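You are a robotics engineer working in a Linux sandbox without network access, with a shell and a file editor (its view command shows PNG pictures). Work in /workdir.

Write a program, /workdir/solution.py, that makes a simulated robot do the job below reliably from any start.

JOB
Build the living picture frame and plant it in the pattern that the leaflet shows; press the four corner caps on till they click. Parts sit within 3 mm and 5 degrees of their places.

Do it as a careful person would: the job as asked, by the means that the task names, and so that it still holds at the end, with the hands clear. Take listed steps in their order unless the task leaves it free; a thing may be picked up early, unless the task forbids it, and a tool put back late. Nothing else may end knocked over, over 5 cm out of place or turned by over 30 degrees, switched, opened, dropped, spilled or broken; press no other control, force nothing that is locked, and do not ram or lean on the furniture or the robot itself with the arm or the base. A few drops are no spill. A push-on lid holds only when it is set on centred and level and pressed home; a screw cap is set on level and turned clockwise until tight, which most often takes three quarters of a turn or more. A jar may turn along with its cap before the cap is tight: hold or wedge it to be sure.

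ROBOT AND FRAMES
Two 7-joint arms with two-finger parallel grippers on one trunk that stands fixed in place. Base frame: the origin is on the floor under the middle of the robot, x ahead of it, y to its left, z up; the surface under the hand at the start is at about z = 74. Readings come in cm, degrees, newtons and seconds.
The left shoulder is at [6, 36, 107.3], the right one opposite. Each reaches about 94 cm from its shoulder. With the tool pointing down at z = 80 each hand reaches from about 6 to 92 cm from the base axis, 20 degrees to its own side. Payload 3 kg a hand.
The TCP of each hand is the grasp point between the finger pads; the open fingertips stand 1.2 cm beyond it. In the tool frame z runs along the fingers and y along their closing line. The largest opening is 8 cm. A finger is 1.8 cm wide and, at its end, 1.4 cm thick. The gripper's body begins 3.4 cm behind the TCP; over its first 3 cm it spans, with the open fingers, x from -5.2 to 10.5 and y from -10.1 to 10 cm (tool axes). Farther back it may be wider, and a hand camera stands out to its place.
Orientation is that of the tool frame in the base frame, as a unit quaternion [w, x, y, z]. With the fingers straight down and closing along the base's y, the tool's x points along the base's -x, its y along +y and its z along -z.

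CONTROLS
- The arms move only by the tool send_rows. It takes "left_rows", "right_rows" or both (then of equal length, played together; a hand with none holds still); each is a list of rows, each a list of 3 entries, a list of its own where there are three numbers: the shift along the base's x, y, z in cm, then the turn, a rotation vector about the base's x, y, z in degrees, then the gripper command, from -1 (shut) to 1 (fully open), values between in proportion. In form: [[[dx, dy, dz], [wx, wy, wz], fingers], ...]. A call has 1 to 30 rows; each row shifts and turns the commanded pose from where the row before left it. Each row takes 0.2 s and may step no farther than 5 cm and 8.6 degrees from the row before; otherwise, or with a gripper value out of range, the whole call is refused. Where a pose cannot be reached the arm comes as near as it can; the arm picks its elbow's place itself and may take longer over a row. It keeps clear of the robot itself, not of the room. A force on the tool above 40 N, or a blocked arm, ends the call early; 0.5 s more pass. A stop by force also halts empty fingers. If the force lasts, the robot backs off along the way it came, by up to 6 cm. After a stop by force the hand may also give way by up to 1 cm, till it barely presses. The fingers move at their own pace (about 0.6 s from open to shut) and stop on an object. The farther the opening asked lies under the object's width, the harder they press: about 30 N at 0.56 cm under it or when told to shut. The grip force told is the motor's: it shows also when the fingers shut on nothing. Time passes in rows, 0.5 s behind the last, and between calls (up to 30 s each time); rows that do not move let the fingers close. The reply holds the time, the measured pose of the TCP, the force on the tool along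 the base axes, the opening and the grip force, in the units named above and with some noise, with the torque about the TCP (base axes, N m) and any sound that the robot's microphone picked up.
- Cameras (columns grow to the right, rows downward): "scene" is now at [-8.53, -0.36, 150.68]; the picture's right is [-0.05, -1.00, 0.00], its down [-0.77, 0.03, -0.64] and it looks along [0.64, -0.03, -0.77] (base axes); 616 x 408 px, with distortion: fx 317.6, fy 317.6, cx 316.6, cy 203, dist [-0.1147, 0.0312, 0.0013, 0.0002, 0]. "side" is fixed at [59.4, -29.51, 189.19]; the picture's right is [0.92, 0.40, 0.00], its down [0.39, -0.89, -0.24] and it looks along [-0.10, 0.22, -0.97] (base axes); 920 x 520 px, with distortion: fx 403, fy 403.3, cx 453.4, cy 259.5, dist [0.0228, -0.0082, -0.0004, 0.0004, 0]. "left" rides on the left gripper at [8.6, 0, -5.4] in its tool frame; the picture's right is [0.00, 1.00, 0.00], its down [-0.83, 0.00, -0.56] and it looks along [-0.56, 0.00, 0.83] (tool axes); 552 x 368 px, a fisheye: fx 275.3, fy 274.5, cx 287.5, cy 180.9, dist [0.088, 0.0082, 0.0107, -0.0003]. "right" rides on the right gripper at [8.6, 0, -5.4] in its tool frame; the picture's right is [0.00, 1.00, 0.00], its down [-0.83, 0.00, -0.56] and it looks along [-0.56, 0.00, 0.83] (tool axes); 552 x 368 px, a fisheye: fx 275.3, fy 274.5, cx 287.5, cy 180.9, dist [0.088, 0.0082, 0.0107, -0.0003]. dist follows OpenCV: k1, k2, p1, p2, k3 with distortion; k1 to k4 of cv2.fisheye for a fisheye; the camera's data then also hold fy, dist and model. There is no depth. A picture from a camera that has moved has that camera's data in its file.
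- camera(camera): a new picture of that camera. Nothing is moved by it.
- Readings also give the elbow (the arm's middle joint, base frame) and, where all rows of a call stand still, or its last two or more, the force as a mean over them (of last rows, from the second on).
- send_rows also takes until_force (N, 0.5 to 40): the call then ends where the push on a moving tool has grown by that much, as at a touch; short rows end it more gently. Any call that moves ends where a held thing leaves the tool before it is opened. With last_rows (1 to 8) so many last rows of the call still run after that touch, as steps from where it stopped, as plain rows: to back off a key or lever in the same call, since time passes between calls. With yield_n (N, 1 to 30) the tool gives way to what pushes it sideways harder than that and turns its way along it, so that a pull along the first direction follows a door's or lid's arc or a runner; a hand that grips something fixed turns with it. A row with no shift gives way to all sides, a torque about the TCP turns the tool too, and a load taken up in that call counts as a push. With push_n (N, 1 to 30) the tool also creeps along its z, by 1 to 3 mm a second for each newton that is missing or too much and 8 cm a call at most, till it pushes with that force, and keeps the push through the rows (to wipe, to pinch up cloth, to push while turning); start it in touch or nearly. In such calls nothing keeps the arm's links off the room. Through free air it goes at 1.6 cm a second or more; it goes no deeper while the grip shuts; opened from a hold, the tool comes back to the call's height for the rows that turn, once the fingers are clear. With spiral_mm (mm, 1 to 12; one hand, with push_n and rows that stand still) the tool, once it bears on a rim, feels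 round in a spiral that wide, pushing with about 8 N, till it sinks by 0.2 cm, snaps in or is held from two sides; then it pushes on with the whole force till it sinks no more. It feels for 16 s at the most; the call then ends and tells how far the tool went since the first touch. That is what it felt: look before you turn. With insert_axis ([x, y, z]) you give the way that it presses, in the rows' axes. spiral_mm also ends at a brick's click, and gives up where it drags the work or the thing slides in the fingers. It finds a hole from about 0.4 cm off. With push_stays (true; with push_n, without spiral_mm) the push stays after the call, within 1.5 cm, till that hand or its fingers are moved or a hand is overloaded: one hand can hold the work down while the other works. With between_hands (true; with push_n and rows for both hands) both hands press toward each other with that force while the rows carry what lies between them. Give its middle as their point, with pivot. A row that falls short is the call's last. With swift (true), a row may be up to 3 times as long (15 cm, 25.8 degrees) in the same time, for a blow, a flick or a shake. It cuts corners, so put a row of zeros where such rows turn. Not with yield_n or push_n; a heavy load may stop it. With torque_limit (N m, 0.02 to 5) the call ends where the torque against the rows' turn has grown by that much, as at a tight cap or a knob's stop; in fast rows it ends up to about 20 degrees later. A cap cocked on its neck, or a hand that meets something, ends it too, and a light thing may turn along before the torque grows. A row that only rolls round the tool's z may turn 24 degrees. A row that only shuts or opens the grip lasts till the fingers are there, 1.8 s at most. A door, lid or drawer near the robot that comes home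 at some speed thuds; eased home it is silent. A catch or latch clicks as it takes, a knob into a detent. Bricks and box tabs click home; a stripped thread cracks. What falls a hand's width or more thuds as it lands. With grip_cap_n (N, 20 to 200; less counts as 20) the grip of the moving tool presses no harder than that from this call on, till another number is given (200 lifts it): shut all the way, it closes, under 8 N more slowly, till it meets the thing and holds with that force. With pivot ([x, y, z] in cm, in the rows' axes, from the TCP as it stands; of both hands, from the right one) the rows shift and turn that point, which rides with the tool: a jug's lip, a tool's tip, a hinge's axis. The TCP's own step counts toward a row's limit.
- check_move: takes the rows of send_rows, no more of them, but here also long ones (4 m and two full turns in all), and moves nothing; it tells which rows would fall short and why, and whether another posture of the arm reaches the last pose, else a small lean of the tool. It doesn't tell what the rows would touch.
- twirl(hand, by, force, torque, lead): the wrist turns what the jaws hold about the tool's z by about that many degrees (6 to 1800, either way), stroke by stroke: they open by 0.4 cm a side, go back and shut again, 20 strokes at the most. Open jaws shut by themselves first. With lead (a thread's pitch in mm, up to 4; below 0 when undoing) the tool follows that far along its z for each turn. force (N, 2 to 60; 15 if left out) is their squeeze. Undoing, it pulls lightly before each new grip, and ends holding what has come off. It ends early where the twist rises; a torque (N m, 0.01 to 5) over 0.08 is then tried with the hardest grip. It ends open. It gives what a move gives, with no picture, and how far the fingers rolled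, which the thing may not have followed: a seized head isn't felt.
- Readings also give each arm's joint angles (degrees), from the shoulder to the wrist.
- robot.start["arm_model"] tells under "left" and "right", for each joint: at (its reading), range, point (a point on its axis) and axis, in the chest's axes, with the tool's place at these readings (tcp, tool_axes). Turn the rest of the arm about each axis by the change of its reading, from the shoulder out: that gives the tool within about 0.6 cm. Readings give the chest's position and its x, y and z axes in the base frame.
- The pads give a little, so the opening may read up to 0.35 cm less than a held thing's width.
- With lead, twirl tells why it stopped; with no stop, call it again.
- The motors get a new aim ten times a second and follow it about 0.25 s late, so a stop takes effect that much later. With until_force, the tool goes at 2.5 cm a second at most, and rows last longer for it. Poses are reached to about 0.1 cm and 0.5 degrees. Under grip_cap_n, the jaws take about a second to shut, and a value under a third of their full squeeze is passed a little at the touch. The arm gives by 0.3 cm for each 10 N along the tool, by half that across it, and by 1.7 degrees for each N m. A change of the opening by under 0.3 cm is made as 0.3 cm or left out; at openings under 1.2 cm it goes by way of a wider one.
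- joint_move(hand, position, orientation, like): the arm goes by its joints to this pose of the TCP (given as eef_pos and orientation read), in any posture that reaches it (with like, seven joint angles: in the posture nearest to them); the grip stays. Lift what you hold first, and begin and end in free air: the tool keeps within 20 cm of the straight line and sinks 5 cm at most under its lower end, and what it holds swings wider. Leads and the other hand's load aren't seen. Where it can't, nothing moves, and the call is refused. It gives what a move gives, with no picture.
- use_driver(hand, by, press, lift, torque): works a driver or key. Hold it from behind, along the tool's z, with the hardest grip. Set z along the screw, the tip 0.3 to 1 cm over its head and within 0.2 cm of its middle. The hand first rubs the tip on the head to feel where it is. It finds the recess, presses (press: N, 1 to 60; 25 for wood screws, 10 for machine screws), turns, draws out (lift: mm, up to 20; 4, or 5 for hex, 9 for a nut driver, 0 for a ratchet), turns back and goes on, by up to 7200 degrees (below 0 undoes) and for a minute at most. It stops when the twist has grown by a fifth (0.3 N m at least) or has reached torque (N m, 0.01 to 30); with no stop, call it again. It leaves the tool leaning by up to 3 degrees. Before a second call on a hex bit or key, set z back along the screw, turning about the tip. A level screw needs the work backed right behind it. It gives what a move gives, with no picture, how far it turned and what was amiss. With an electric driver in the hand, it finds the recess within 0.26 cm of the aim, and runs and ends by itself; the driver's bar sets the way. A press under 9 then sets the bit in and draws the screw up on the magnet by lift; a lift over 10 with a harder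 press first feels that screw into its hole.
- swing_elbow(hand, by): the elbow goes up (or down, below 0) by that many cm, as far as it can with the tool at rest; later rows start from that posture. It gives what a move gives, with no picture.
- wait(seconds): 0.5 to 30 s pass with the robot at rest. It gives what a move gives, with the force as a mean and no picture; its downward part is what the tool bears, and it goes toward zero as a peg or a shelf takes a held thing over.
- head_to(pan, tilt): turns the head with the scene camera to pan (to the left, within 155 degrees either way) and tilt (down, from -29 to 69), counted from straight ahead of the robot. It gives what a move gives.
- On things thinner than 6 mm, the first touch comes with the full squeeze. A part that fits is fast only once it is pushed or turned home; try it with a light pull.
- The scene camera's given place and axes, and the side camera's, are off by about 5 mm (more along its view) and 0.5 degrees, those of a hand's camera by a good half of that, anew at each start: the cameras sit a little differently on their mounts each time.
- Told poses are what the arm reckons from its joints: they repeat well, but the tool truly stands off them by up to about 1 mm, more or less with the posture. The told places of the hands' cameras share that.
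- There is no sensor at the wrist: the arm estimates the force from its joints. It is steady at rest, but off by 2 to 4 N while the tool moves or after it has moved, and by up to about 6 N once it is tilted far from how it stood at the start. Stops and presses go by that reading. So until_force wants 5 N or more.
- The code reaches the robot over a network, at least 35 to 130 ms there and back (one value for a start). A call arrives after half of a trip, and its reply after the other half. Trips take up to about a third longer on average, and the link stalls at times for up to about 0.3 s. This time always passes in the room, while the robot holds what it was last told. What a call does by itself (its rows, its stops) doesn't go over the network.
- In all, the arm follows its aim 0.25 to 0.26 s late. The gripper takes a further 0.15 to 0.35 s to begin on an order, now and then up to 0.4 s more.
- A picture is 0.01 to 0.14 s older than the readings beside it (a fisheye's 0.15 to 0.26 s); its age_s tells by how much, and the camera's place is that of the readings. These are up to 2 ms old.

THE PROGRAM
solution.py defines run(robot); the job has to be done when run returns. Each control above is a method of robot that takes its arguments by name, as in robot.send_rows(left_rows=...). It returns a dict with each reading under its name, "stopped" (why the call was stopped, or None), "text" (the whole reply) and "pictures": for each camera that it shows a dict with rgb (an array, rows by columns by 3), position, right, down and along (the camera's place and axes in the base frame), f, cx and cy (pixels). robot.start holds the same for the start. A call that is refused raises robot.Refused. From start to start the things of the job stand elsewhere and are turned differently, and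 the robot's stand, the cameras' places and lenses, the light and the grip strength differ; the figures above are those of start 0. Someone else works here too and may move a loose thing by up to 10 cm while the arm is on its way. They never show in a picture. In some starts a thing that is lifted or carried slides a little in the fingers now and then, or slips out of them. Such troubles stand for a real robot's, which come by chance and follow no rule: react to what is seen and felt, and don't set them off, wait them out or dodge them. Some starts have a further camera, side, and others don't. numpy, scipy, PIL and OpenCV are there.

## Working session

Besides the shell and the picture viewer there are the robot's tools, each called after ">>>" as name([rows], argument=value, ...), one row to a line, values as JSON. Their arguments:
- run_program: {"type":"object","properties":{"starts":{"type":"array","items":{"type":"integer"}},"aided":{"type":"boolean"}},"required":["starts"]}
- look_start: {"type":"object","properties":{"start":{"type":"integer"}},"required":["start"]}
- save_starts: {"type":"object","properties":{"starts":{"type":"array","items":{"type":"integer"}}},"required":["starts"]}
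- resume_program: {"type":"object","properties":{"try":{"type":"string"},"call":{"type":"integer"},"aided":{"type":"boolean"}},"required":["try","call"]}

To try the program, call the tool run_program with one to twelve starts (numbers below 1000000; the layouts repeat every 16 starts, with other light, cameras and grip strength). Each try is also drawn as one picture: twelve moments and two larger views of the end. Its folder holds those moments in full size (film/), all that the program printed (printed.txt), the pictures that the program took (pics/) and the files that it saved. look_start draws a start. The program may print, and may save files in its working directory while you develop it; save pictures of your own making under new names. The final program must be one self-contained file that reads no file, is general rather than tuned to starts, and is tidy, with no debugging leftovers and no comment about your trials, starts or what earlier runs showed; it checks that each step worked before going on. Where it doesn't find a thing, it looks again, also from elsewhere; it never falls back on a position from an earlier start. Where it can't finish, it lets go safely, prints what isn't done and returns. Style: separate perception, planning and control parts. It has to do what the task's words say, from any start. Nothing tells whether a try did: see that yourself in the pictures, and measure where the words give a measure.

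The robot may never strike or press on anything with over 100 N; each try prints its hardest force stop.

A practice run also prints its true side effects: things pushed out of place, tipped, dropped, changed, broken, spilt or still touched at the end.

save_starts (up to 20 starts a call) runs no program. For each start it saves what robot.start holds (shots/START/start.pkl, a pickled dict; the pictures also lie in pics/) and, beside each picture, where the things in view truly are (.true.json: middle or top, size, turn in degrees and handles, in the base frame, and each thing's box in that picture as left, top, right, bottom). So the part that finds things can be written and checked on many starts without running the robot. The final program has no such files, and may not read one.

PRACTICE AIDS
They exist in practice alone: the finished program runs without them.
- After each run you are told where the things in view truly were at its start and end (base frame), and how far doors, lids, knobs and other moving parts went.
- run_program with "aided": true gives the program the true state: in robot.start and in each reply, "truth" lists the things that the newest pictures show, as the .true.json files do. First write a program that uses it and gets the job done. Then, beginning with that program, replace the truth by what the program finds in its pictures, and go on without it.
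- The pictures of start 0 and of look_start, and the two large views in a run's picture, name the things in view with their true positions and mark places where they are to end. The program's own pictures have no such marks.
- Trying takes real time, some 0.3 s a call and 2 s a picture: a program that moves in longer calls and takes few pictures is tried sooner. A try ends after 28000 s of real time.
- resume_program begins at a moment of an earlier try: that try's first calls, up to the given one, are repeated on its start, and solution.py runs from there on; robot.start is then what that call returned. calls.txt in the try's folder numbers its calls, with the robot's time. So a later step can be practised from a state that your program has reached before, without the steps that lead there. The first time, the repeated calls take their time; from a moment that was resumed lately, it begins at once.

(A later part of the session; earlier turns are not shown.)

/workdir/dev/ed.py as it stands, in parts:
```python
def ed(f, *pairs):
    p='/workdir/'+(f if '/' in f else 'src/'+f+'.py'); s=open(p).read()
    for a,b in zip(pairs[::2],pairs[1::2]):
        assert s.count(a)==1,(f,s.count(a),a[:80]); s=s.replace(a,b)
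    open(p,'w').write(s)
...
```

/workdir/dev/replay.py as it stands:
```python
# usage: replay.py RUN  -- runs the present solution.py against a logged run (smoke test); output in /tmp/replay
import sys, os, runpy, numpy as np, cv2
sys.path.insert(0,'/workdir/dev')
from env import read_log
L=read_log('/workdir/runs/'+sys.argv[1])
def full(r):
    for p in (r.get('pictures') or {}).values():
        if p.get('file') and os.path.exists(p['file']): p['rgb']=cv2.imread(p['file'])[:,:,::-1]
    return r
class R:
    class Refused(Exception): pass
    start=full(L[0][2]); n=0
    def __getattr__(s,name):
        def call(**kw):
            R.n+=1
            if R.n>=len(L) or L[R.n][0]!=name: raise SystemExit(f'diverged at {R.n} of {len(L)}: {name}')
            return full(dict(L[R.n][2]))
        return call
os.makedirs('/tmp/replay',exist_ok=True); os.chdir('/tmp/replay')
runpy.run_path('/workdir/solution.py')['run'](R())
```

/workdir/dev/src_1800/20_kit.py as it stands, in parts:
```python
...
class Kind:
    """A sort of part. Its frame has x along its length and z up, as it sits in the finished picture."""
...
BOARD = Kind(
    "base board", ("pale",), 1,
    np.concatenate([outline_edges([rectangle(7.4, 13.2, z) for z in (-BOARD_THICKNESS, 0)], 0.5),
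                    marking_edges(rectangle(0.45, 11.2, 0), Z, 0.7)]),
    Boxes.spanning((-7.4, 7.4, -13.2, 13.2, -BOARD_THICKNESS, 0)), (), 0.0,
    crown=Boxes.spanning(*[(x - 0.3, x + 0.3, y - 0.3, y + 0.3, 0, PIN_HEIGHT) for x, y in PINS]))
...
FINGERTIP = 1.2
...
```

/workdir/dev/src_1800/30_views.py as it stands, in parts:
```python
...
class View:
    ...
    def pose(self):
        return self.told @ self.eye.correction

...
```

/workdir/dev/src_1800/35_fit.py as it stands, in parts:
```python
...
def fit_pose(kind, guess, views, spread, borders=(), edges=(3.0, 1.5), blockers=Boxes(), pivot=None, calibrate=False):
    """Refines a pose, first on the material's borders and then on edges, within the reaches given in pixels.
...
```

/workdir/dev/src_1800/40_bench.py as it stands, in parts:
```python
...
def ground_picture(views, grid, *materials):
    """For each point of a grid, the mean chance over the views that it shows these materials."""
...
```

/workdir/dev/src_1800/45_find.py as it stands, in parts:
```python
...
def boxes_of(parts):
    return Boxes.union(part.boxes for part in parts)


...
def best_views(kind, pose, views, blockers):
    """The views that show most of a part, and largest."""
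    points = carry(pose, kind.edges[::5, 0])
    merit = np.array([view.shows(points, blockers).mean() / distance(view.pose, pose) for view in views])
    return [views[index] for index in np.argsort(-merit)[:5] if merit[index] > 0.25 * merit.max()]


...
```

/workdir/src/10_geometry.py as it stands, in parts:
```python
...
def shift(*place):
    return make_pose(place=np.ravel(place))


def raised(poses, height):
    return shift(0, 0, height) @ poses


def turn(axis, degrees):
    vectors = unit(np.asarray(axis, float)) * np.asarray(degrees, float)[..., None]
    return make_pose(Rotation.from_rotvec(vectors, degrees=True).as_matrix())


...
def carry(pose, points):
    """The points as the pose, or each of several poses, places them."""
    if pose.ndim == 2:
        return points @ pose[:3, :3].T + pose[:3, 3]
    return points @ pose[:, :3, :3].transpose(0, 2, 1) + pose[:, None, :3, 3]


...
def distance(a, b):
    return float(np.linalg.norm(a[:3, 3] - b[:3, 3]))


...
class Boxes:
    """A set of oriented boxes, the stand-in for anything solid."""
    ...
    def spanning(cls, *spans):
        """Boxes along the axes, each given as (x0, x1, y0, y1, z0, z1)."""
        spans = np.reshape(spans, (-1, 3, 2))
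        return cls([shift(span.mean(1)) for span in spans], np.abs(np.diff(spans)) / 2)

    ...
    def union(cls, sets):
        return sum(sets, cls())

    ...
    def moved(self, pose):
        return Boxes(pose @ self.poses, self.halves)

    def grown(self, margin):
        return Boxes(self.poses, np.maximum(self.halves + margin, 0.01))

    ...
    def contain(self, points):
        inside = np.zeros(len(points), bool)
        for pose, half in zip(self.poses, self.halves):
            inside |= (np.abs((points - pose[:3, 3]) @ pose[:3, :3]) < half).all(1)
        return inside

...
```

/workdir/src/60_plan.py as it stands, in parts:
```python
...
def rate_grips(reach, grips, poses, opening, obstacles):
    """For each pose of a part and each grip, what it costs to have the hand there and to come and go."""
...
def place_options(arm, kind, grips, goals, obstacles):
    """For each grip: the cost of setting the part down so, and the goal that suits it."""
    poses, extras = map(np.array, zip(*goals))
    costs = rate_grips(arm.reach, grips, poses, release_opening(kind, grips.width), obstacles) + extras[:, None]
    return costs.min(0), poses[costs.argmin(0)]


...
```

```bash
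cd /workdir; cat dev/build.py; cat dev/lint.py; python3 dev/build.py; python3 dev/lint.py x; cat dev/trace.py
```

```text
import glob, sys
def source(extra=()):
    return '\n\n'.join(open(f).read() for f in sorted(glob.glob('/workdir/src/*.py')) + list(extra))
if __name__ == '__main__':
    s = source(sys.argv[1:]); compile(s, 'solution.py', 'exec'); open('/workdir/solution.py', 'w').write(s); print(len(s.splitlines()), 'lines')
"""rough static check of the sources: undefined names, unknown attributes, unused things, long lines"""
import ast,symtable,builtins,glob,re,sys,numpy as np,cv2,collections,itertools
from scipy.spatial.transform import Rotation
src='\n'.join(open(f).read() for f in sorted(glob.glob('/workdir/src/*.py'))); tree=ast.parse(src); top=symtable.symtable(src,'s','exec')
G={s.get_name() for s in top.get_symbols() if s.is_assigned() or s.is_imported() or s.is_namespace()}
def walk(t):
    for s in t.get_symbols():
        if s.is_global() and s.is_referenced() and s.get_name() not in G and not hasattr(builtins,s.get_name()): print('undefined',s.get_name(),'in',t.get_name())
    for c in t.get_children(): walk(c)
walk(top)
defs={n.name for n in ast.walk(tree) if isinstance(n,(ast.FunctionDef,ast.ClassDef))}|{n.attr for n in ast.walk(tree) if isinstance(n,ast.Attribute) and isinstance(n.ctx,ast.Store)}
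for c in ast.walk(tree):
    if isinstance(c,ast.ClassDef): defs|={n.id for b in c.body if isinstance(b,(ast.Assign,ast.AnnAssign)) for n in ast.walk(b) if isinstance(n,ast.Name) and isinstance(n.ctx,ast.Store)}
lib=set().union(*map(dir,(np,np.ndarray,np.linalg,np.random,np.random.Generator,np.minimum,cv2,Rotation,list,dict,str,set,collections.Counter,itertools)))|{'start','Refused','send_rows','camera','wait','head_to','joint_move','swing_elbow'}
print('unknown attrs',{n.attr for n in ast.walk(tree) if isinstance(n,ast.Attribute)}-defs-lib)
used={n.attr for n in ast.walk(tree) if isinstance(n,ast.Attribute) and isinstance(n.ctx,ast.Load)}|{n.id for n in ast.walk(tree) if isinstance(n,ast.Name) and isinstance(n.ctx,ast.Load)}
print('unused',{d for d in (defs|G)-used if not d.startswith('__') and d!='run'})
for f in ast.walk(tree):
    if isinstance(f,ast.FunctionDef):
        loads={n.id for n in ast.walk(f) if isinstance(n,ast.Name) and isinstance(n.ctx,ast.Load)}
        u=({n.id for n in ast.walk(f) if isinstance(n,ast.Name) and isinstance(n.ctx,ast.Store)}|{a.arg for a in f.args.args})-loads-{'_','self'}
        if u: print('unused local',f.name,u)
if len(sys.argv)>1:
    for l in src.splitlines():
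        if len(l)>120: print(len(l),l.strip()[:70])
2616 lines
unknown attrs set()
unused set()
unused local seat_cap {'slot'}
122 return Boxes.union(Boxes.spanning((-radius, radius, -0.55 * radius, 0.
121 Boxes.spanning((-13.2, 13.2, -1, 1, -2, 0), (-11.2, 11.2, -1, 1, -2, 2
122 green = cv2.morphologyEx(np.uint8(ground_picture(views, grid, "mat", "
122 total = sum(np.append(vote(view), 0).astype(np.float32)[lookup] for vi
121 """By how much a plug is shifted and turned against its seat, from the
121 """What the hand must keep clear of. It may brush the leaves of loose 
122 near = [view for view in best_views(part.kind, part.pose, views, block
121 built = [(BOARD, np.eye(4))] + [(slot.kind, slot.pose) for slot in sel
123 edges = np.concatenate([kind.edges @ pose[:3, :3].T + np.outer((1, 0, 
122 return Kind("frame", ("pale", "red") if len(built) > 1 else ("pale",),
122 fits = [fit_pose(kind, raised(seat, rise), views, spread, (), (5, 3, 2
122 at_shoulder, at_wrist = (np.degrees(np.arccos(np.clip((a * a + stretch
123 contact = np.min([(kind.bearing or kind.body).contain(carry(tools, pad
122 tools = [turn(Z, 45) @ shift(2.75, 0, 0) @ turn(Z, lean) @ turn(Y, -90
122 grips.width + margin, obstacles) + extra + unseen for skew, margin, ex
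122 placing, poses = place_options(arm, part.kind, replace(grips, tools=gr
121 """Brings the held part just over its way into the slot; turns its goa
# ---- development tracer (never part of the final file)
import pickle as _pickle, time as _time, resource as _resource, traceback as _traceback
np.set_printoptions(precision=2, suppress=True, linewidth=200)
class _Logged:
    def __init__(s, robot):
        s.r, s.start, s.Refused, s.n, s.pics, s.t, s.truth = robot, robot.start, robot.Refused, 0, 0, 0.0, None
        s.f = open('log.pkl', 'wb') if 'REPLAY' not in globals() else None
        s.dump(('start', {}, robot.start))
    def dump(s, e):
        r = {k: v for k, v in e[2].items() if k != 'text'}; r['text'] = '\n'.join(l for l in e[2].get('text', '').splitlines() if 'heard' in l or e[0] == 'check_move')
        if 'pictures' in r: r['pictures'] = {c: {k: v for k, v in p.items() if k != 'rgb'} for c, p in r['pictures'].items()}
        if s.f: _pickle.dump((e[0], e[1], r), s.f); s.f.flush()
    def __getattr__(s, name):
        def call(**kw):
            r = getattr(s.r, name)(**kw); s.n += 1; s.pics += name == 'camera'; s.t = r.get('time', s.t)
            if name == 'camera': s.truth = r.get('truth')
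            s.dump((name, kw, r))
            if 'spiral_mm' in kw: _say('  spiral', r.get('stopped'), [l for l in r['text'].splitlines() if not l.startswith(('left_', 'right_', 'chest', 'head', 'time'))])
            heard = [l for l in r.get('text', '').splitlines() if 'heard' in l]
            if heard or (r.get('stopped') and 'as much as was asked' not in r['stopped']): _say('!!', heard, r.get('stopped'))
            return r
        return call
_R = None; _J = None
import builtins as _b, sys as _sys
_out = open('trace.txt', 'w') if 'REPLAY' not in globals() else _sys.stdout
def _say(*a): _b.print('[%d p%d %.0fs]' % (_R.n, _R.pics, _R.t), *a, file=_out, flush=True)
def print(*a):
    _say(*a)
    if not str(a[0]).startswith('Mishap'): _b.print(str(a[0])[:110])
def _six(p): return np.r_[p[:3, 3], rotation_vector(p)]
class _P(_pickle.Pickler):
    def persistent_id(s, o):
        if isinstance(o, type) and o in (Scene, Bench, Part, Slot, Boxes): return ('class', o.__name__)
        if isinstance(o, Kind): return ('kind', o.name)
        if isinstance(o, View): return ('view', o.pic, o.args, o.eye.correction.tolist(), o.eye.mat_colour.tolist())
_snaps = open('snaps.pkl', 'wb')
def _keep(name, *a):
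    import io; b = io.BytesIO(); _P(b).dump(a); _pickle.dump((name, _R.n, _R.pics, b.getvalue()), _snaps); _snaps.flush()
def _wrap(owner, name, before=None, after=None):
    get, put = (owner.get, owner.__setitem__) if isinstance(owner, dict) else (lambda n: getattr(owner, n), lambda n, v: setattr(owner, n, v))
    f = get(name)
    def g(*a, **k):
        t = _time.process_time(); b = before(*a, **k) if before else None
        r = f(*a, **k)
        if after: after(r, b, _time.process_time() - t, *a, **k)
        return r
    put(name, g)
def _leg(l, part):
    a, b, r = l.tool_at(part), l.goal @ l.grasp, l.arm.reach
    return f'{l.arm.name[0]} c{l.cost:.1f} o{l.opening:.1f} k{l.skew:.0f} g{l.grasp[:3,3].round(1).tolist()} yaw {r.yaw_and_roll(a)[0]:.0f}>{r.yaw_and_roll(b)[0]:.0f} tilt {angle_between(a[:3,2],-Z):.0f}>{angle_between(b[:3,2],-Z):.0f}'
def _part(p): return f'{p.plant} {p.kind.name} {p.place.round(1).tolist()} t{p.tilt:.0f}'.strip()
_G = globals()
_wrap(_G, 'calibrate_on_board', after=lambda r, b, t, g, v, **k: _say('cal', None if r is None else _six(r), _six(v[0].eye.correction), len(v)))
_wrap(_G, 'measure_mat', after=lambda r, *a: _say('mat', r))
_wrap(_G, 'read_pattern', after=lambda r, *a: _say('pattern', r))
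def _plan(r): return [None] if r is None else [_part(r.part), '->', r.slot, *([_leg(l, r.part) for l in r.legs] if isinstance(r, Transfer) else ['PRESS'])]
_wrap(_G, 'plan_next', after=lambda r, b, t, *a: _say('PLAN %.1fs' % t, *_plan(r)))
_wrap(_G, 'plan_next', lambda s, arms: _keep('plan', s))
def _tag(v, b, t, a): v.pic, v.args = _R.pics, (a.pose[:3, 3].tolist(), a.width)
_wrap(Arm, 'look', after=_tag)
for _n in ('search', 'track', 'track_held', 'board_in', 'board_among', 'examine', 'stranger_near'): _wrap(Scene, _n, lambda *a, _n=_n: _keep(_n, *a))
_wrap(Scene, 'board_among', after=lambda r, b, t, s, v, bd: _say('  among %.1fs' % t, None if r is None else _six(inverse(bd) @ r)[[0, 1, 5]]))
_wrap(Scene, 'search', lambda s, *a: list(s.parts), lambda r, b, t, s, *a: _say('search %.1fs' % t, 'dropped', [_part(p) for p in b if p not in s.parts], 'new', [_part(p) for p in s.parts if p not in b], 'missing', [k.name for k in KINDS if s.missing(k)], 'MB', _resource.getrusage(0).ru_maxrss // 1024))
_wrap(Scene, 'track', lambda s, p, *a: p.pose, lambda r, b, t, s, p, v, *a: _say('  track', r, _six(inverse(b) @ p.pose), 'sup %.2f' % agreement(p.kind, p.pose, [v], s.blockers(p))))
_wrap(Scene, 'track_held', lambda s, p, *a: p.pose, lambda r, b, t, s, p, v, bl, *u: _say('  held', _six(inverse(v.tool) @ p.pose @ inverse(b) @ v.tool), 'sup %.2f' % agreement(p.kind, p.pose, [v], bl.grown(-.05))))
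_wrap(Scene, 'board_in', after=lambda r, b, t, s, v, bd, u=Boxes(): _say('  board', None if r is None else _six(inverse(bd) @ r)[[0, 1, 5]], '%.2f' % agreement(s.assembly, bd if r is None else r, v, u + boxes_of(p for p in s.parts if p in s.loose or not p.kind.is_slat).grown(.25)), _six(inverse(s.bench.site) @ s.bench.board)[[0, 1, 5]]))
_wrap(Scene, 'examine', after=lambda r, b, t, s, slot, p, v, bd: _say('  examine', r, len(v), (p.pose - bd @ slot.pose)[:3, 3], np.array(slot.misfit(bd, p.pose))))
_wrap(Arm, 'take_hold', after=lambda r, b, t, a, p, w: _say('  hold %.2f' % a.width))
_wrap(Hands, 'line_up', after=lambda r, b, t, h, a, *x: _say('  lined', (a.load.pose - r)[:2, 3], rotation_vector(a.load.pose @ inverse(r))))
_wrap(Hands, 'lower_into', after=lambda r, b, t, h, a, g, *x, **k: _say('  rise %.2f' % a.rise_over(g), (a.load.pose - g)[:2, 3], 'F', a.force))
_wrap(_G, 'speck_drift', after=lambda r, *a: _say('  drift %.1f' % r))
_wrap(_G, 'landing_error', after=lambda r, *a: _say('  landed %.2f %d' % r))
_wrap(Job, 'plan_replanting', lambda j: [str(s) for s in j.scene.open_slots if s.kind is PLUG and s.part], lambda r, b, t, j: b and _say('REPLANT %.1fs' % t, b, *_plan(r)))
_wrap(Arm, 'unwind', after=lambda r, b, t, a, g: _say('  unwind', a.name, a.winding))
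_wrap(Arm, 'raise_elbow', lambda a: a.winding, lambda r, b, t, a: _say('  elbow', a.name, b, a.winding))
_wrap(Hands, 'touch_board', after=lambda r, *a: _say('touch', r))
_run = run
def run(robot):
    global _R
    _R = _Logged(robot)
    try:
        _run(_R)
        if 'truth' in robot.start: _R.camera(camera='scene')
    except Exception as e:
        _say(_traceback.format_exc()); _b.print('CRASH', repr(e)[:150])
    finally: _say('END cpu %.0f' % _time.process_time(), 'MB', _resource.getrusage(0).ru_maxrss // 1024)
```

```bash
cd /workdir; cat dev/ed.py; cp -r src dev/src_1945; cat > /tmp/tidy1.py <<'EOF'
import sys; sys.path.insert(0,'/workdir/dev')
from ed import ed
ed('20_kit', '''    return Boxes.union(Boxes.spanning((-radius, radius, -0.55 * radius, 0.55 * radius, bottom, top)).moved(turn(Z, angle))
                       for angle in (0, 60, 120))
''', '''    bar = Boxes.spanning((-radius, radius, -0.55 * radius, 0.55 * radius, bottom, top))
    return Boxes.union(bar.moved(turn(Z, angle)) for angle in (0, 60, 120))
''')
EOF
echo
```

```text
def ed(f, *pairs):
    p='/workdir/'+(f if '/' in f else 'src/'+f+'.py'); s=open(p).read()
    for a,b in zip(pairs[::2],pairs[1::2]):
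        assert s.count(a)==1,(f,s.count(a),a[:80]); s=s.replace(a,b)
    open(p,'w').write(s)
def between(f,a,b,new):
    p='/workdir/'+(f if '/' in f else 'src/'+f+'.py'); s=open(p).read(); assert s.count(a)==1,(f,s.count(a),a); i=s.index(a); j=s.index(b,i+1) if b else len(s)
    open(p,'w').write(s[:i]+new+s[j:])
```

```bash
cd /workdir; cat > /tmp/tidy1.py <<'EOF'
import sys; sys.path.insert(0,'/workdir/dev')
from ed import ed
ed('20_kit', '''    return Boxes.union(Boxes.spanning((-radius, radius, -0.55 * radius, 0.55 * radius, bottom, top)).moved(turn(Z, angle))
                       for angle in (0, 60, 120))
''', '''    bar = Boxes.spanning((-radius, radius, -0.55 * radius, 0.55 * radius, bottom, top))
    return Boxes.union(bar.moved(turn(Z, angle)) for angle in (0, 60, 120))
''',
'''(-11.2, 11.2, -1, 1, -2, 2)), (2.3, 1.7, 0.95, 0.62), 4.95, rounding=0.1)''', '''(-11.2, 11.2, -1, 1, -2, 2)), SIDE_BITES, 4.95, rounding=0.1)''',
'''(-5.4, 5.4, -1, 1, -2, 2)), (2.3, 1.7, 0.95, 0.62), 2.95, rounding=0.1)''', '''(-5.4, 5.4, -1, 1, -2, 2)), SIDE_BITES, 2.95, rounding=0.1)''',
'''CAP_PROFILE = (''', '''SIDE_BITES = (2.3, 1.7, 0.95, 0.62)
CAP_PROFILE = (''')
ed('40_bench', '''    green = cv2.morphologyEx(np.uint8(ground_picture(views, grid, "mat", "green") > 0.4), cv2.MORPH_OPEN, np.ones((7, 7)))
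''', '''    green = np.uint8(ground_picture(views, grid, "mat", "green") > 0.4)
    green = cv2.morphologyEx(green, cv2.MORPH_OPEN, np.ones((7, 7)))
''')
ed('45_find', '''        total = sum(np.append(vote(view), 0).astype(np.float32)[lookup] for view, lookup in zip(self.views, self.lookups))
''', '''        total = sum(np.append(vote(view), 0).astype(np.float32)[lookup]
                    for view, lookup in zip(self.views, self.lookups))
''',
'''"""By how much a plug is shifted and turned against its seat, from the specks in its soil; 0 if they do not match."""''',
'''"""How far a plug is shifted and turned against its seat, from the specks in its soil; 0 if none match."""''')
ed('50_scene', '''"""What the hand must keep clear of. It may brush the leaves of loose plugs, and all to get at a toppled part."""''',
'''"""What the hand must keep clear of. It may brush the leaves of loose plugs, or of all for a toppled part."""''',
'''        near = [view for view in best_views(part.kind, part.pose, views, blockers) if distance(view.pose, part.pose) < 45]
''', '''        near = [view for view in best_views(part.kind, part.pose, views, blockers)
                if distance(view.pose, part.pose) < 45]
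''',
'''        built = [(BOARD, np.eye(4))] + [(slot.kind, slot.pose) for slot in self.slots if slot.part and slot.kind.is_slat]
        edges = np.concatenate([kind.edges @ pose[:3, :3].T + np.outer((1, 0, 0, 0), pose[:3, 3]) for kind, pose in built])
        body = Boxes.union(kind.body.moved(pose) for kind, pose in built)
        return Kind("frame", ("pale", "red") if len(built) > 1 else ("pale",), 1, edges, body, (), 0.0, crown=BOARD.crown)
''', '''        slats = [(slot.kind, slot.pose) for slot in self.slots if slot.part and slot.kind.is_slat]
        edges = [kind.edges @ pose[:3, :3].T + np.outer((1, 0, 0, 0), pose[:3, 3]) for kind, pose in slats]
        body = BOARD.body + Boxes.union(kind.body.moved(pose) for kind, pose in slats)
        materials = ("pale", "red") if slats else ("pale",)
        return Kind("frame", materials, 1, np.concatenate([BOARD.edges, *edges]), body, (), 0.0, crown=BOARD.crown)
''',
'''        fits = [fit_pose(kind, raised(seat, rise), views, spread, (), (5, 3, 2), blockers) for rise, spread, _ in guesses]
''', '''        fits = [fit_pose(kind, raised(seat, rise), views, spread, (), (5, 3, 2), blockers)
                for rise, spread, _ in guesses]
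''',
'''boxes_of(part for part in self.loose).grown(0.25)''', '''boxes_of(self.loose).grown(0.25)''')
ed('10_geometry', '''def swing(source, target):''', '''def corner_angle(a, b, opposite):
    """The angle between the sides a and b of a triangle."""
    return np.degrees(np.arccos(np.clip((a * a + b * b - opposite * opposite) / (2 * a * b), -1.0, 1.0)))


def swing(source, target):''')
ed('60_plan', '''        at_shoulder, at_wrist = (np.degrees(np.arccos(np.clip((a * a + stretch ** 2 - b * b) / (2 * a * stretch), -1, 1)))
                                 for a, b in itertools.permutations((self.UPPER_ARM, self.FOREARM)))
''', '''        at_shoulder = corner_angle(self.UPPER_ARM, stretch, self.FOREARM)
        at_wrist = corner_angle(self.FOREARM, stretch, self.UPPER_ARM)
''',
'''    contact = np.min([(kind.bearing or kind.body).contain(carry(tools, pad).reshape(-1, 3)).reshape(len(tools), -1).mean(1)
                      for pad in pads], axis=0)
''', '''    bearing = kind.bearing or kind.body
    contact = np.min([bearing.contain(carry(tools, pad).reshape(-1, 3)).reshape(len(tools), -1).mean(1)
                      for pad in pads], axis=0)
''',
'''    tools = [turn(Z, 45) @ shift(2.75, 0, 0) @ turn(Z, lean) @ turn(Y, -90) @ turn(Z, roll) @ shift(0, 0, 0.9 - FINGERTIP)
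             for lean in range(-30, 31, 10) for roll in (90, -90)]
''', '''    corner, bite = turn(Z, 45) @ shift(2.75, 0, 0), shift(0, 0, 0.9 - FINGERTIP)
    tools = [corner @ turn(Z, lean) @ turn(Y, -90) @ turn(Z, roll) @ bite
             for lean in range(-30, 31, 10) for roll in (90, -90)]
''',
'''    costs = np.concatenate([rate_grips(arm.reach, grips, part.pose @ turn(X, skew) @ kind.twins,
                                       grips.width + margin, obstacles) + extra + unseen for skew, margin, extra in ways])
''', '''    costs = np.concatenate([
        rate_grips(arm.reach, grips, part.pose @ turn(X, skew) @ kind.twins, grips.width + margin, obstacles)
        + extra + unseen for skew, margin, extra in ways])
''',
'''                placing, poses = place_options(arm, part.kind, replace(grips, tools=grips.tools[batch]), goals, obstacles)
''', '''                some = replace(grips, tools=grips.tools[batch])
                placing, poses = place_options(arm, part.kind, some, goals, obstacles)
''')
ed('75_skills', '''"""Brings the held part just over its way into the slot; turns its goal from the board's frame into the arm's."""''',
'''"""Brings the held part just over its slot. Takes the goal in the board's frame and gives it in the arm's."""''')
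EOF
python3 /tmp/tidy1.py; python3 dev/build.py dev/trace.py; python3 dev/lint.py x; timeout 500 python3 dev/replay.py 041_start172 2>&1 | tail -3; tail -3 /tmp/replay/trace.txt
```

```text
2719 lines
unknown attrs set()
unused set()
unused local seat_cap {'slot'}
The frame is built and planted.
[636 p105 949s]   landed 0.06 0
[636 p105 949s] The frame is built and planted.
[642 p106 959s] END cpu 69 MB 333
```

>>> run_program(starts=[173,174,175,176,177,178,179,180], aided=true)

```text
start 173: the program ran to its end; ended at 1016 s after 692 calls; force stops 0; side effects: none; picture: runs/042_start173/film.png
truly, at the start (base frame, cm): long frame side middle [50.0, -19.0, 76.9], turned 0.0 degrees; short frame side middle [56.5, -30.0, 76.9], turned 0.0 degrees; long frame side middle [50.0, -24.5, 76.9], turned 0.0 degrees; short frame side middle [67.9, -36.0, 76.9], turned 0.0 degrees; long divider middle [36.5, 0.5, 76.8], turned -90.0 degrees; short divider middle [39.5, -31.0, 76.6], turned 0.0 degrees; short divider middle [39.5, -35.5, 76.6], turned 0.0 degrees; short divider middle [39.5, -40.0, 76.6], turned 0.0 degrees; purple echeveria plug middle [51.7, 47.8, 77.3], turned -85.0 degrees; blue echeveria plug middle [34.9, 43.4, 77.8], turned 23.0 degrees; golden sedum plug middle [72.9, 26.9, 77.9], turned -171.0 degrees; houseleek plug middle [41.5, 22.4, 77.8], turned -90.0 degrees; houseleek plug middle [69.4, 35.1, 77.8], turned 122.0 degrees; golden sedum plug middle [44.2, 41.8, 77.9], turned 166.0 degrees; blue echeveria plug middle [64.4, 43.9, 77.8], turned 1.0 degrees; purple echeveria plug middle [53.4, 23.8, 77.8], turned -60.0 degrees
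truly, at the end (base frame, cm): long frame side middle [45.7, 0.5, 78.1], turned 90.0 degrees; short frame side middle [52.2, -11.7, 78.1], turned 0.0 degrees; long frame side middle [58.6, 0.5, 78.1], turned 90.0 degrees; short frame side middle [52.0, 12.8, 78.1], turned 0.0 degrees; long divider middle [52.1, 0.6, 77.6], turned -90.0 degrees; short divider middle [52.2, 0.6, 77.8], turned 0.0 degrees; short divider middle [52.1, -5.2, 77.8], turned 0.0 degrees; short divider middle [52.1, 6.3, 77.8], turned 0.0 degrees; purple echeveria plug middle [49.3, -8.2, 79.0], turned -179.0 degrees; blue echeveria plug middle [49.3, -2.4, 79.0], turned -90.0 degrees; golden sedum plug middle [49.2, 3.5, 79.1], turned 180.0 degrees; houseleek plug middle [55.0, -8.1, 79.0], turned -180.0 degrees; houseleek plug middle [49.2, 9.3, 79.0], turned 91.0 degrees; golden sedum plug middle [55.1, -2.3, 79.1], turned 90.0 degrees; blue echeveria plug middle [55.0, 3.5, 79.0], turned -90.0 degrees; purple echeveria plug middle [55.0, 9.3, 79.0], turned -90.0 degrees
The frame is built and planted.

start 174: the program ran to its end; ended at 1852 s after 1117 calls; force stops 0; side effects: none; picture: runs/042_start174/film.png
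truly, at the start (base frame, cm): long frame side middle [65.0, -19.0, 76.9], turned 0.0 degrees; short frame side middle [65.4, -47.8, 75.0], turned -171.0 degrees; long frame side middle [65.0, -24.5, 76.9], turned 0.0 degrees; short frame side middle [68.2, -34.5, 76.9], turned -90.0 degrees; long divider middle [51.5, 0.5, 76.8], turned -90.0 degrees; short divider middle [54.5, -31.0, 76.6], turned 0.0 degrees; short divider middle [54.5, -35.5, 76.6], turned 0.0 degrees; short divider middle [54.5, -40.0, 76.6], turned 0.0 degrees; purple echeveria plug middle [67.6, 27.5, 77.8], turned 139.0 degrees; blue echeveria plug middle [75.8, 29.7, 77.8], turned -154.0 degrees; golden sedum plug middle [73.9, 19.4, 77.9], turned 120.0 degrees; houseleek plug middle [73.5, 40.5, 77.8], turned 166.0 degrees; houseleek plug middle [85.0, 27.1, 77.8], turned 126.0 degrees; golden sedum plug middle [49.9, 46.9, 77.6], turned -117.0 degrees; blue echeveria plug middle [83.6, 35.3, 77.8], turned 28.0 degrees; purple echeveria plug middle [80.9, 46.5, 77.6], turned 137.0 degrees
truly, at the end (base frame, cm): long frame side middle [60.9, 0.9, 78.1], turned 90.0 degrees; short frame side middle [67.4, -11.3, 78.1], turned 1.0 degrees; long frame side middle [73.7, 1.1, 78.1], turned 91.0 degrees; short frame side middle [67.2, 13.2, 78.1], turned -179.0 degrees; long divider middle [51.5, 0.5, 76.8], turned -90.0 degrees; short divider middle [54.5, -31.0, 76.6], turned 0.0 degrees; short divider middle [54.5, -35.5, 76.6], turned 0.0 degrees; short divider middle [54.5, -40.0, 76.6], turned 0.0 degrees; purple echeveria plug middle [67.6, 27.5, 77.8], turned 139.0 degrees; blue echeveria plug middle [75.8, 29.7, 77.8], turned -154.0 degrees; golden sedum plug middle [73.9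, 19.4, 77.9], turned 120.0 degrees; houseleek plug middle [73.5, 40.5, 77.8], turned 166.0 degrees; houseleek plug middle [85.0, 27.1, 77.8], turned 126.0 degrees; golden sedum plug middle [49.9, 46.9, 77.6], turned -117.0 degrees; blue echeveria plug middle [83.6, 35.3, 77.8], turned 28.0 degrees; purple echeveria plug middle [80.9, 46.5, 77.6], turned 137.0 degrees
Stopped, because no way was found to put in the cap at x -6.4, y -12.2 of the board. Not in place: cap at x -6

start 175: the program ran to its end; ended at 1100 s after 745 calls; force stops 0; side effects: none; picture: runs/042_start175/film.png
truly, at the start (base frame, cm): long frame side middle [70.0, -29.0, 76.9], turned 0.0 degrees; short frame side middle [88.7, -40.5, 76.9], turned 8.0 degrees; long frame side middle [70.0, -34.5, 76.9], turned 0.0 degrees; short frame side middle [88.3, -54.1, 76.9], turned -94.0 degrees; long divider middle [56.5, -9.5, 76.8], turned -90.0 degrees; short divider middle [59.5, -41.0, 76.6], turned 0.0 degrees; short divider middle [59.5, -45.5, 76.6], turned 0.0 degrees; short divider middle [59.5, -50.0, 76.6], turned 0.0 degrees; purple echeveria plug middle [87.0, 34.6, 77.8], turned -47.0 degrees; blue echeveria plug middle [53.3, 36.9, 77.5], turned 106.0 degrees; golden sedum plug middle [84.4, 20.8, 77.9], turned 0.0 degrees; houseleek plug middle [61.5, 12.4, 77.8], turned -90.0 degrees; houseleek plug middle [70.5, 34.0, 77.8], turned -136.0 degrees; golden sedum plug middle [81.5, 13.0, 77.9], turned 159.0 degrees; blue echeveria plug middle [72.8, 25.6, 77.8], turned 106.0 degrees; purple echeveria plug middle [83.1, 27.5, 77.8], turned 5.0 degrees
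truly, at the end (base frame, cm): long frame side middle [65.8, -9.5, 78.1], turned 90.0 degrees; short frame side middle [72.2, 2.8, 78.1], turned 0.0 degrees; long frame side middle [78.7, -9.5, 78.1], turned 90.0 degrees; short frame side middle [72.3, -21.7, 78.1], turned 0.0 degrees; long divider middle [72.3, -9.4, 77.6], turned -90.0 degrees; short divider middle [72.2, -9.4, 77.8], turned 0.0 degrees; short divider middle [72.3, -3.7, 77.8], turned 0.0 degrees; short divider middle [72.2, -15.3, 77.8], turned 0.0 degrees; purple echeveria plug middle [69.4, -18.1, 79.0], turned -90.0 degrees; blue echeveria plug middle [69.4, -12.3, 79.0], turned 91.0 degrees; golden sedum plug middle [69.4, -6.5, 79.1], turned -90.0 degrees; houseleek plug middle [75.2, -18.1, 79.0], turned 0.0 degrees; houseleek plug middle [69.3, -0.7, 79.0], turned -90.0 degrees; golden sedum plug middle [75.1, -12.3, 79.1], turned -180.0 degrees; blue echeveria plug middle [75.1, -6.5, 79.0], turned 91.0 degrees; purple echeveria plug middle [75.1, -0.7, 79.0], turned 91.0 degrees
The frame is built and planted.

start 176: the program ran to its end; ended at 938 s after 647 calls; force stops 0; side effects: none; picture: runs/042_start176/film.png
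truly, at the start (base frame, cm): long frame side middle [55.0, -24.0, 76.9], turned 0.0 degrees; short frame side middle [75.6, -44.7, 76.9], turned 178.0 degrees; long frame side middle [55.0, -29.5, 76.9], turned 0.0 degrees; short frame side middle [61.5, -40.2, 76.9], turned 0.0 degrees; long divider middle [41.5, -4.5, 76.8], turned -90.0 degrees; short divider middle [44.5, -36.0, 76.6], turned 0.0 degrees; short divider middle [44.5, -40.5, 76.6], turned 0.0 degrees; short divider middle [44.5, -45.0, 76.6], turned 0.0 degrees; purple echeveria plug middle [56.4, 15.6, 77.8], turned 93.0 degrees; blue echeveria plug middle [41.2, 38.5, 77.8], turned 105.0 degrees; golden sedum plug middle [65.8, 14.0, 77.9], turned 136.0 degrees; houseleek plug middle [46.5, 17.4, 77.8], turned -90.0 degrees; houseleek plug middle [48.9, 36.6, 77.8], turned 134.0 degrees; golden sedum plug middle [46.5, 26.2, 77.9], turned -90.0 degrees; blue echeveria plug middle [67.9, 25.2, 77.8], turned -173.0 degrees; purple echeveria plug middle [70.2, 35.8, 77.8], turned 38.0 degrees
truly, at the end (base frame, cm): long frame side middle [50.8, -4.5, 78.1], turned 90.0 degrees; short frame side middle [57.2, -16.8, 78.1], turned 180.0 degrees; long frame side middle [63.7, -4.5, 78.1], turned 90.0 degrees; short frame side middle [57.3, 7.8, 78.1], turned 0.0 degrees; long divider middle [57.3, -4.5, 77.6], turned -90.0 degrees; short divider middle [57.3, -4.5, 77.8], turned 0.0 degrees; short divider middle [57.3, 1.2, 77.8], turned 0.0 degrees; short divider middle [57.2, -10.3, 77.8], turned 0.0 degrees; purple echeveria plug middle [54.4, -13.2, 79.0], turned 90.0 degrees; blue echeveria plug middle [54.4, -7.4, 79.0], turned -1.0 degrees; golden sedum plug middle [54.4, -1.6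, 79.1], turned 0.0 degrees; houseleek plug middle [60.1, -13.2, 79.0], turned 180.0 degrees; houseleek plug middle [54.4, 4.1, 79.0], turned 90.0 degrees; golden sedum plug middle [60.1, -7.4, 79.1], turned 180.0 degrees; blue echeveria plug middle [60.2, -1.6, 79.0], turned 90.0 degrees; purple echeveria plug middle [60.2, 4.2, 79.0], turned 0.0 degrees
The frame is built and planted.

start 177: the program ran to its end; ended at 1921 s after 1156 calls; force stops 0; side effects: none; picture: runs/042_start177/film.png
truly, at the start (base frame, cm): long frame side middle [54.0, -12.5, 76.9], turned 175.0 degrees; short frame side middle [61.5, -25.0, 76.9], turned 0.0 degrees; long frame side middle [55.0, -19.5, 76.9], turned 0.0 degrees; short frame side middle [74.0, -28.7, 76.9], turned 97.0 degrees; long divider middle [41.5, 5.5, 76.8], turned -90.0 degrees; short divider middle [44.5, -26.0, 76.6], turned 0.0 degrees; short divider middle [44.5, -30.5, 76.6], turned 0.0 degrees; short divider middle [44.5, -35.0, 76.6], turned 0.0 degrees; purple echeveria plug middle [51.4, 48.2, 77.8], turned -35.0 degrees; blue echeveria plug middle [39.0, 45.7, 77.8], turned 27.0 degrees; golden sedum plug middle [61.1, 37.4, 77.9], turned 141.0 degrees; houseleek plug middle [46.5, 27.4, 77.8], turned -90.0 degrees; houseleek plug middle [75.0, 36.7, 77.8], turned 94.0 degrees; golden sedum plug middle [67.3, 28.5, 77.9], turned 45.0 degrees; blue echeveria plug middle [72.5, 49.6, 77.8], turned -8.0 degrees; purple echeveria plug middle [59.5, 23.9, 77.8], turned 14.0 degrees
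truly, at the end (base frame, cm): long frame side middle [51.1, 6.7, 78.1], turned -95.0 degrees; short frame side middle [58.6, 18.3, 78.1], turned -5.0 degrees; long frame side middle [63.9, 5.6, 78.1], turned 85.0 degrees; short frame side middle [56.5, -6.1, 78.1], turned -5.0 degrees; long divider middle [57.6, 6.1, 77.6], turned -95.0 degrees; short divider middle [58.1, 11.8, 77.8], turned -5.0 degrees; short divider middle [57.1, 0.3, 77.8], turned -5.0 degrees; short divider middle [57.6, 6.0, 77.8], turned -5.0 degrees; purple echeveria plug middle [61.2, 14.5, 79.0], turned -95.0 degrees; blue echeveria plug middle [54.4, 3.3, 79.0], turned -95.0 degrees; golden sedum plug middle [54.9, 9.2, 79.1], turned 175.0 degrees; houseleek plug middle [55.4, 14.9, 79.0], turned 85.0 degrees; houseleek plug middle [59.7, -2.9, 79.0], turned 85.0 degrees; golden sedum plug middle [60.1, 2.8, 79.1], turned -5.0 degrees; blue echeveria plug middle [60.7, 8.6, 79.0], turned -95.0 degrees; purple echeveria plug middle [53.9, -2.4, 79.0], turned -4.0 degrees
The frame is built and planted.

start 178: the program ran to its end; ended at 1059 s after 693 calls; force stops 0; side effects: none; picture: runs/042_start178/film.png
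truly, at the start (base frame, cm): long frame side middle [60.0, -14.0, 76.9], turned 0.0 degrees; short frame side middle [81.1, -36.3, 76.9], turned -72.0 degrees; long frame side middle [60.0, -19.5, 76.9], turned 0.0 degrees; short frame side middle [66.5, -30.2, 76.9], turned 0.0 degrees; long divider middle [46.5, 5.5, 76.8], turned -90.0 degrees; short divider middle [49.5, -26.0, 76.6], turned 0.0 degrees; short divider middle [49.5, -30.5, 76.6], turned 0.0 degrees; short divider middle [49.5, -35.0, 76.6], turned 0.0 degrees; purple echeveria plug middle [67.4, 24.2, 77.8], turned 130.0 degrees; blue echeveria plug middle [48.1, 48.5, 77.8], turned -90.0 degrees; golden sedum plug middle [68.6, 32.5, 77.9], turned 17.0 degrees; houseleek plug middle [69.4, 52.6, 77.3], turned -4.0 degrees; houseleek plug middle [68.5, 44.7, 77.8], turned -20.0 degrees; golden sedum plug middle [58.0, 46.9, 77.9], turned 126.0 degrees; blue echeveria plug middle [77.8, 38.4, 77.8], turned -16.0 degrees; purple echeveria plug middle [78.7, 48.6, 77.8], turned -41.0 degrees
truly, at the end (base frame, cm): long frame side middle [55.5, 5.3, 78.1], turned 91.0 degrees; short frame side middle [62.2, -6.9, 78.1], turned 1.0 degrees; long frame side middle [68.4, 5.5, 78.1], turned 91.0 degrees; short frame side middle [61.8, 17.6, 78.1], turned 1.0 degrees; long divider middle [61.9, 5.4, 77.6], turned -89.0 degrees; short divider middle [61.8, 11.1, 77.8], turned 2.0 degrees; short divider middle [62.0, -0.5, 77.8], turned 1.0 degrees; short divider middle [61.9, 5.4, 77.8], turned 1.0 degrees; purple echeveria plug middle [64.7, 14.1, 79.0], turned -179.0 degrees; blue echeveria plug middle [64.8, 8.2, 79.0], turned -179.0 degrees; golden sedum plug middle [64.9, 2.5, 79.1],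 turned -89.0 degrees; houseleek plug middle [58.9, 14.0, 79.0], turned -180.0 degrees; houseleek plug middle [64.9, -3.4, 79.0], turned -89.0 degrees; golden sedum plug middle [59.0, 8.3, 79.1], turned 2.0 degrees; blue echeveria plug middle [59.2, 2.5, 79.0], turned -89.0 degrees; purple echeveria plug middle [59.2, -3.4, 79.0], turned -179.0 degrees
The frame is built and planted.

start 179: the program ran to its end; ended at 1079 s after 723 calls; force stops 0; side effects: none; picture: runs/042_start179/film.png
truly, at the start (base frame, cm): long frame side middle [53.7, -17.2, 76.9], turned 6.0 degrees; short frame side middle [64.4, -32.0, 76.9], turned 171.0 degrees; long frame side middle [55.0, -24.5, 76.9], turned 0.0 degrees; short frame side middle [76.5, -47.4, 75.0], turned -178.0 degrees; long divider middle [41.5, 0.5, 76.8], turned -90.0 degrees; short divider middle [44.5, -31.0, 76.6], turned 0.0 degrees; short divider middle [44.5, -35.5, 76.6], turned 0.0 degrees; short divider middle [44.5, -40.0, 76.6], turned 0.0 degrees; purple echeveria plug middle [68.6, 43.0, 77.8], turned 173.0 degrees; blue echeveria plug middle [48.9, 42.6, 77.8], turned -99.0 degrees; golden sedum plug middle [62.1, 30.7, 77.9], turned 57.0 degrees; houseleek plug middle [39.5, 41.8, 77.8], turned 44.0 degrees; houseleek plug middle [72.8, 30.7, 77.8], turned 152.0 degrees; golden sedum plug middle [46.5, 31.2, 77.9], turned -90.0 degrees; blue echeveria plug middle [65.9, 19.2, 77.8], turned -156.0 degrees; purple echeveria plug middle [58.7, 47.8, 77.4], turned -109.0 degrees
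truly, at the end (base frame, cm): long frame side middle [50.8, 0.6, 78.1], turned 90.0 degrees; short frame side middle [57.2, 12.9, 78.1], turned -180.0 degrees; long frame side middle [63.7, 0.7, 78.1], turned 90.0 degrees; short frame side middle [57.3, -11.6, 78.1], turned 0.0 degrees; long divider middle [57.3, 0.6, 77.6], turned -90.0 degrees; short divider middle [57.2, 6.4, 77.8], turned 0.0 degrees; short divider middle [57.3, 0.7, 77.8], turned 0.0 degrees; short divider middle [57.3, -5.2, 77.8], turned 0.0 degrees; purple echeveria plug middle [60.1, 9.4, 79.0], turned 180.0 degrees; blue echeveria plug middle [60.2, 3.6, 79.0], turned 180.0 degrees; golden sedum plug middle [54.4, 3.5, 79.1], turned 0.0 degrees; houseleek plug middle [54.3, 9.3, 79.0], turned 0.0 degrees; houseleek plug middle [60.2, -8.1, 79.0], turned 90.0 degrees; golden sedum plug middle [60.2, -2.3, 79.1], turned -180.0 degrees; blue echeveria plug middle [54.4, -2.3, 79.0], turned 90.0 degrees; purple echeveria plug middle [54.5, -8.1, 79.0], turned 180.0 degrees
The frame is built and planted.

start 180: the program ran to its end; ended at 1013 s after 685 calls; force stops 0; side effects: none; picture: runs/042_start180/film.png
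truly, at the start (base frame, cm): long frame side middle [55.0, -14.0, 76.9], turned 0.0 degrees; short frame side middle [61.3, -27.2, 76.9], turned -21.0 degrees; long frame side middle [55.0, -19.5, 76.9], turned 0.0 degrees; short frame side middle [61.1, -39.4, 76.9], turned 3.0 degrees; long divider middle [41.5, 5.5, 76.8], turned -90.0 degrees; short divider middle [44.5, -26.0, 76.6], turned 0.0 degrees; short divider middle [44.5, -30.5, 76.6], turned 0.0 degrees; short divider middle [44.5, -35.0, 76.6], turned 0.0 degrees; purple echeveria plug middle [59.4, 27.6, 77.8], turned 109.0 degrees; blue echeveria plug middle [73.4, 33.7, 77.8], turned 155.0 degrees; golden sedum plug middle [65.5, 36.2, 77.9], turned -90.0 degrees; houseleek plug middle [54.6, 52.3, 77.4], turned -151.0 degrees; houseleek plug middle [57.5, 43.6, 77.8], turned -58.0 degrees; golden sedum plug middle [66.0, 25.6, 77.9], turned 180.0 degrees; blue echeveria plug middle [56.0, 36.2, 77.8], turned -90.0 degrees; purple echeveria plug middle [72.9, 48.2, 77.8], turned 107.0 degrees
truly, at the end (base frame, cm): long frame side middle [50.6, 5.4, 78.1], turned 90.0 degrees; short frame side middle [57.2, -6.8, 78.1], turned 0.0 degrees; long frame side middle [63.5, 5.5, 78.1], turned 90.0 degrees; short frame side middle [57.0, 17.8, 78.1], turned 0.0 degrees; long divider middle [57.1, 5.6, 77.6], turned -90.0 degrees; short divider middle [57.1, -0.2, 77.8], turned 0.0 degrees; short divider middle [57.0, 11.4, 77.8], turned 0.0 degrees; short divider middle [57.1, 5.6, 77.8], turned 0.0 degrees; purple echeveria plug middle [54.3, -3.2, 79.0], turned 90.0 degrees; blue echeveria plug middle [60.0, 8.4, 79.0], turned 90.0 degrees; golden sedum plug middle [60.0, 2.6, 79.1],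 turned -179.0 degrees; houseleek plug middle [54.2, 14.3, 79.0], turned -90.0 degrees; houseleek plug middle [60.1, -3.1, 79.0], turned -179.0 degrees; golden sedum plug middle [54.2, 8.4, 79.1], turned 91.0 degrees; blue echeveria plug middle [54.3, 2.6, 79.0], turned -179.0 degrees; purple echeveria plug middle [59.9, 14.3, 79.0], turned 91.0 degrees
The frame is built and planted.
```

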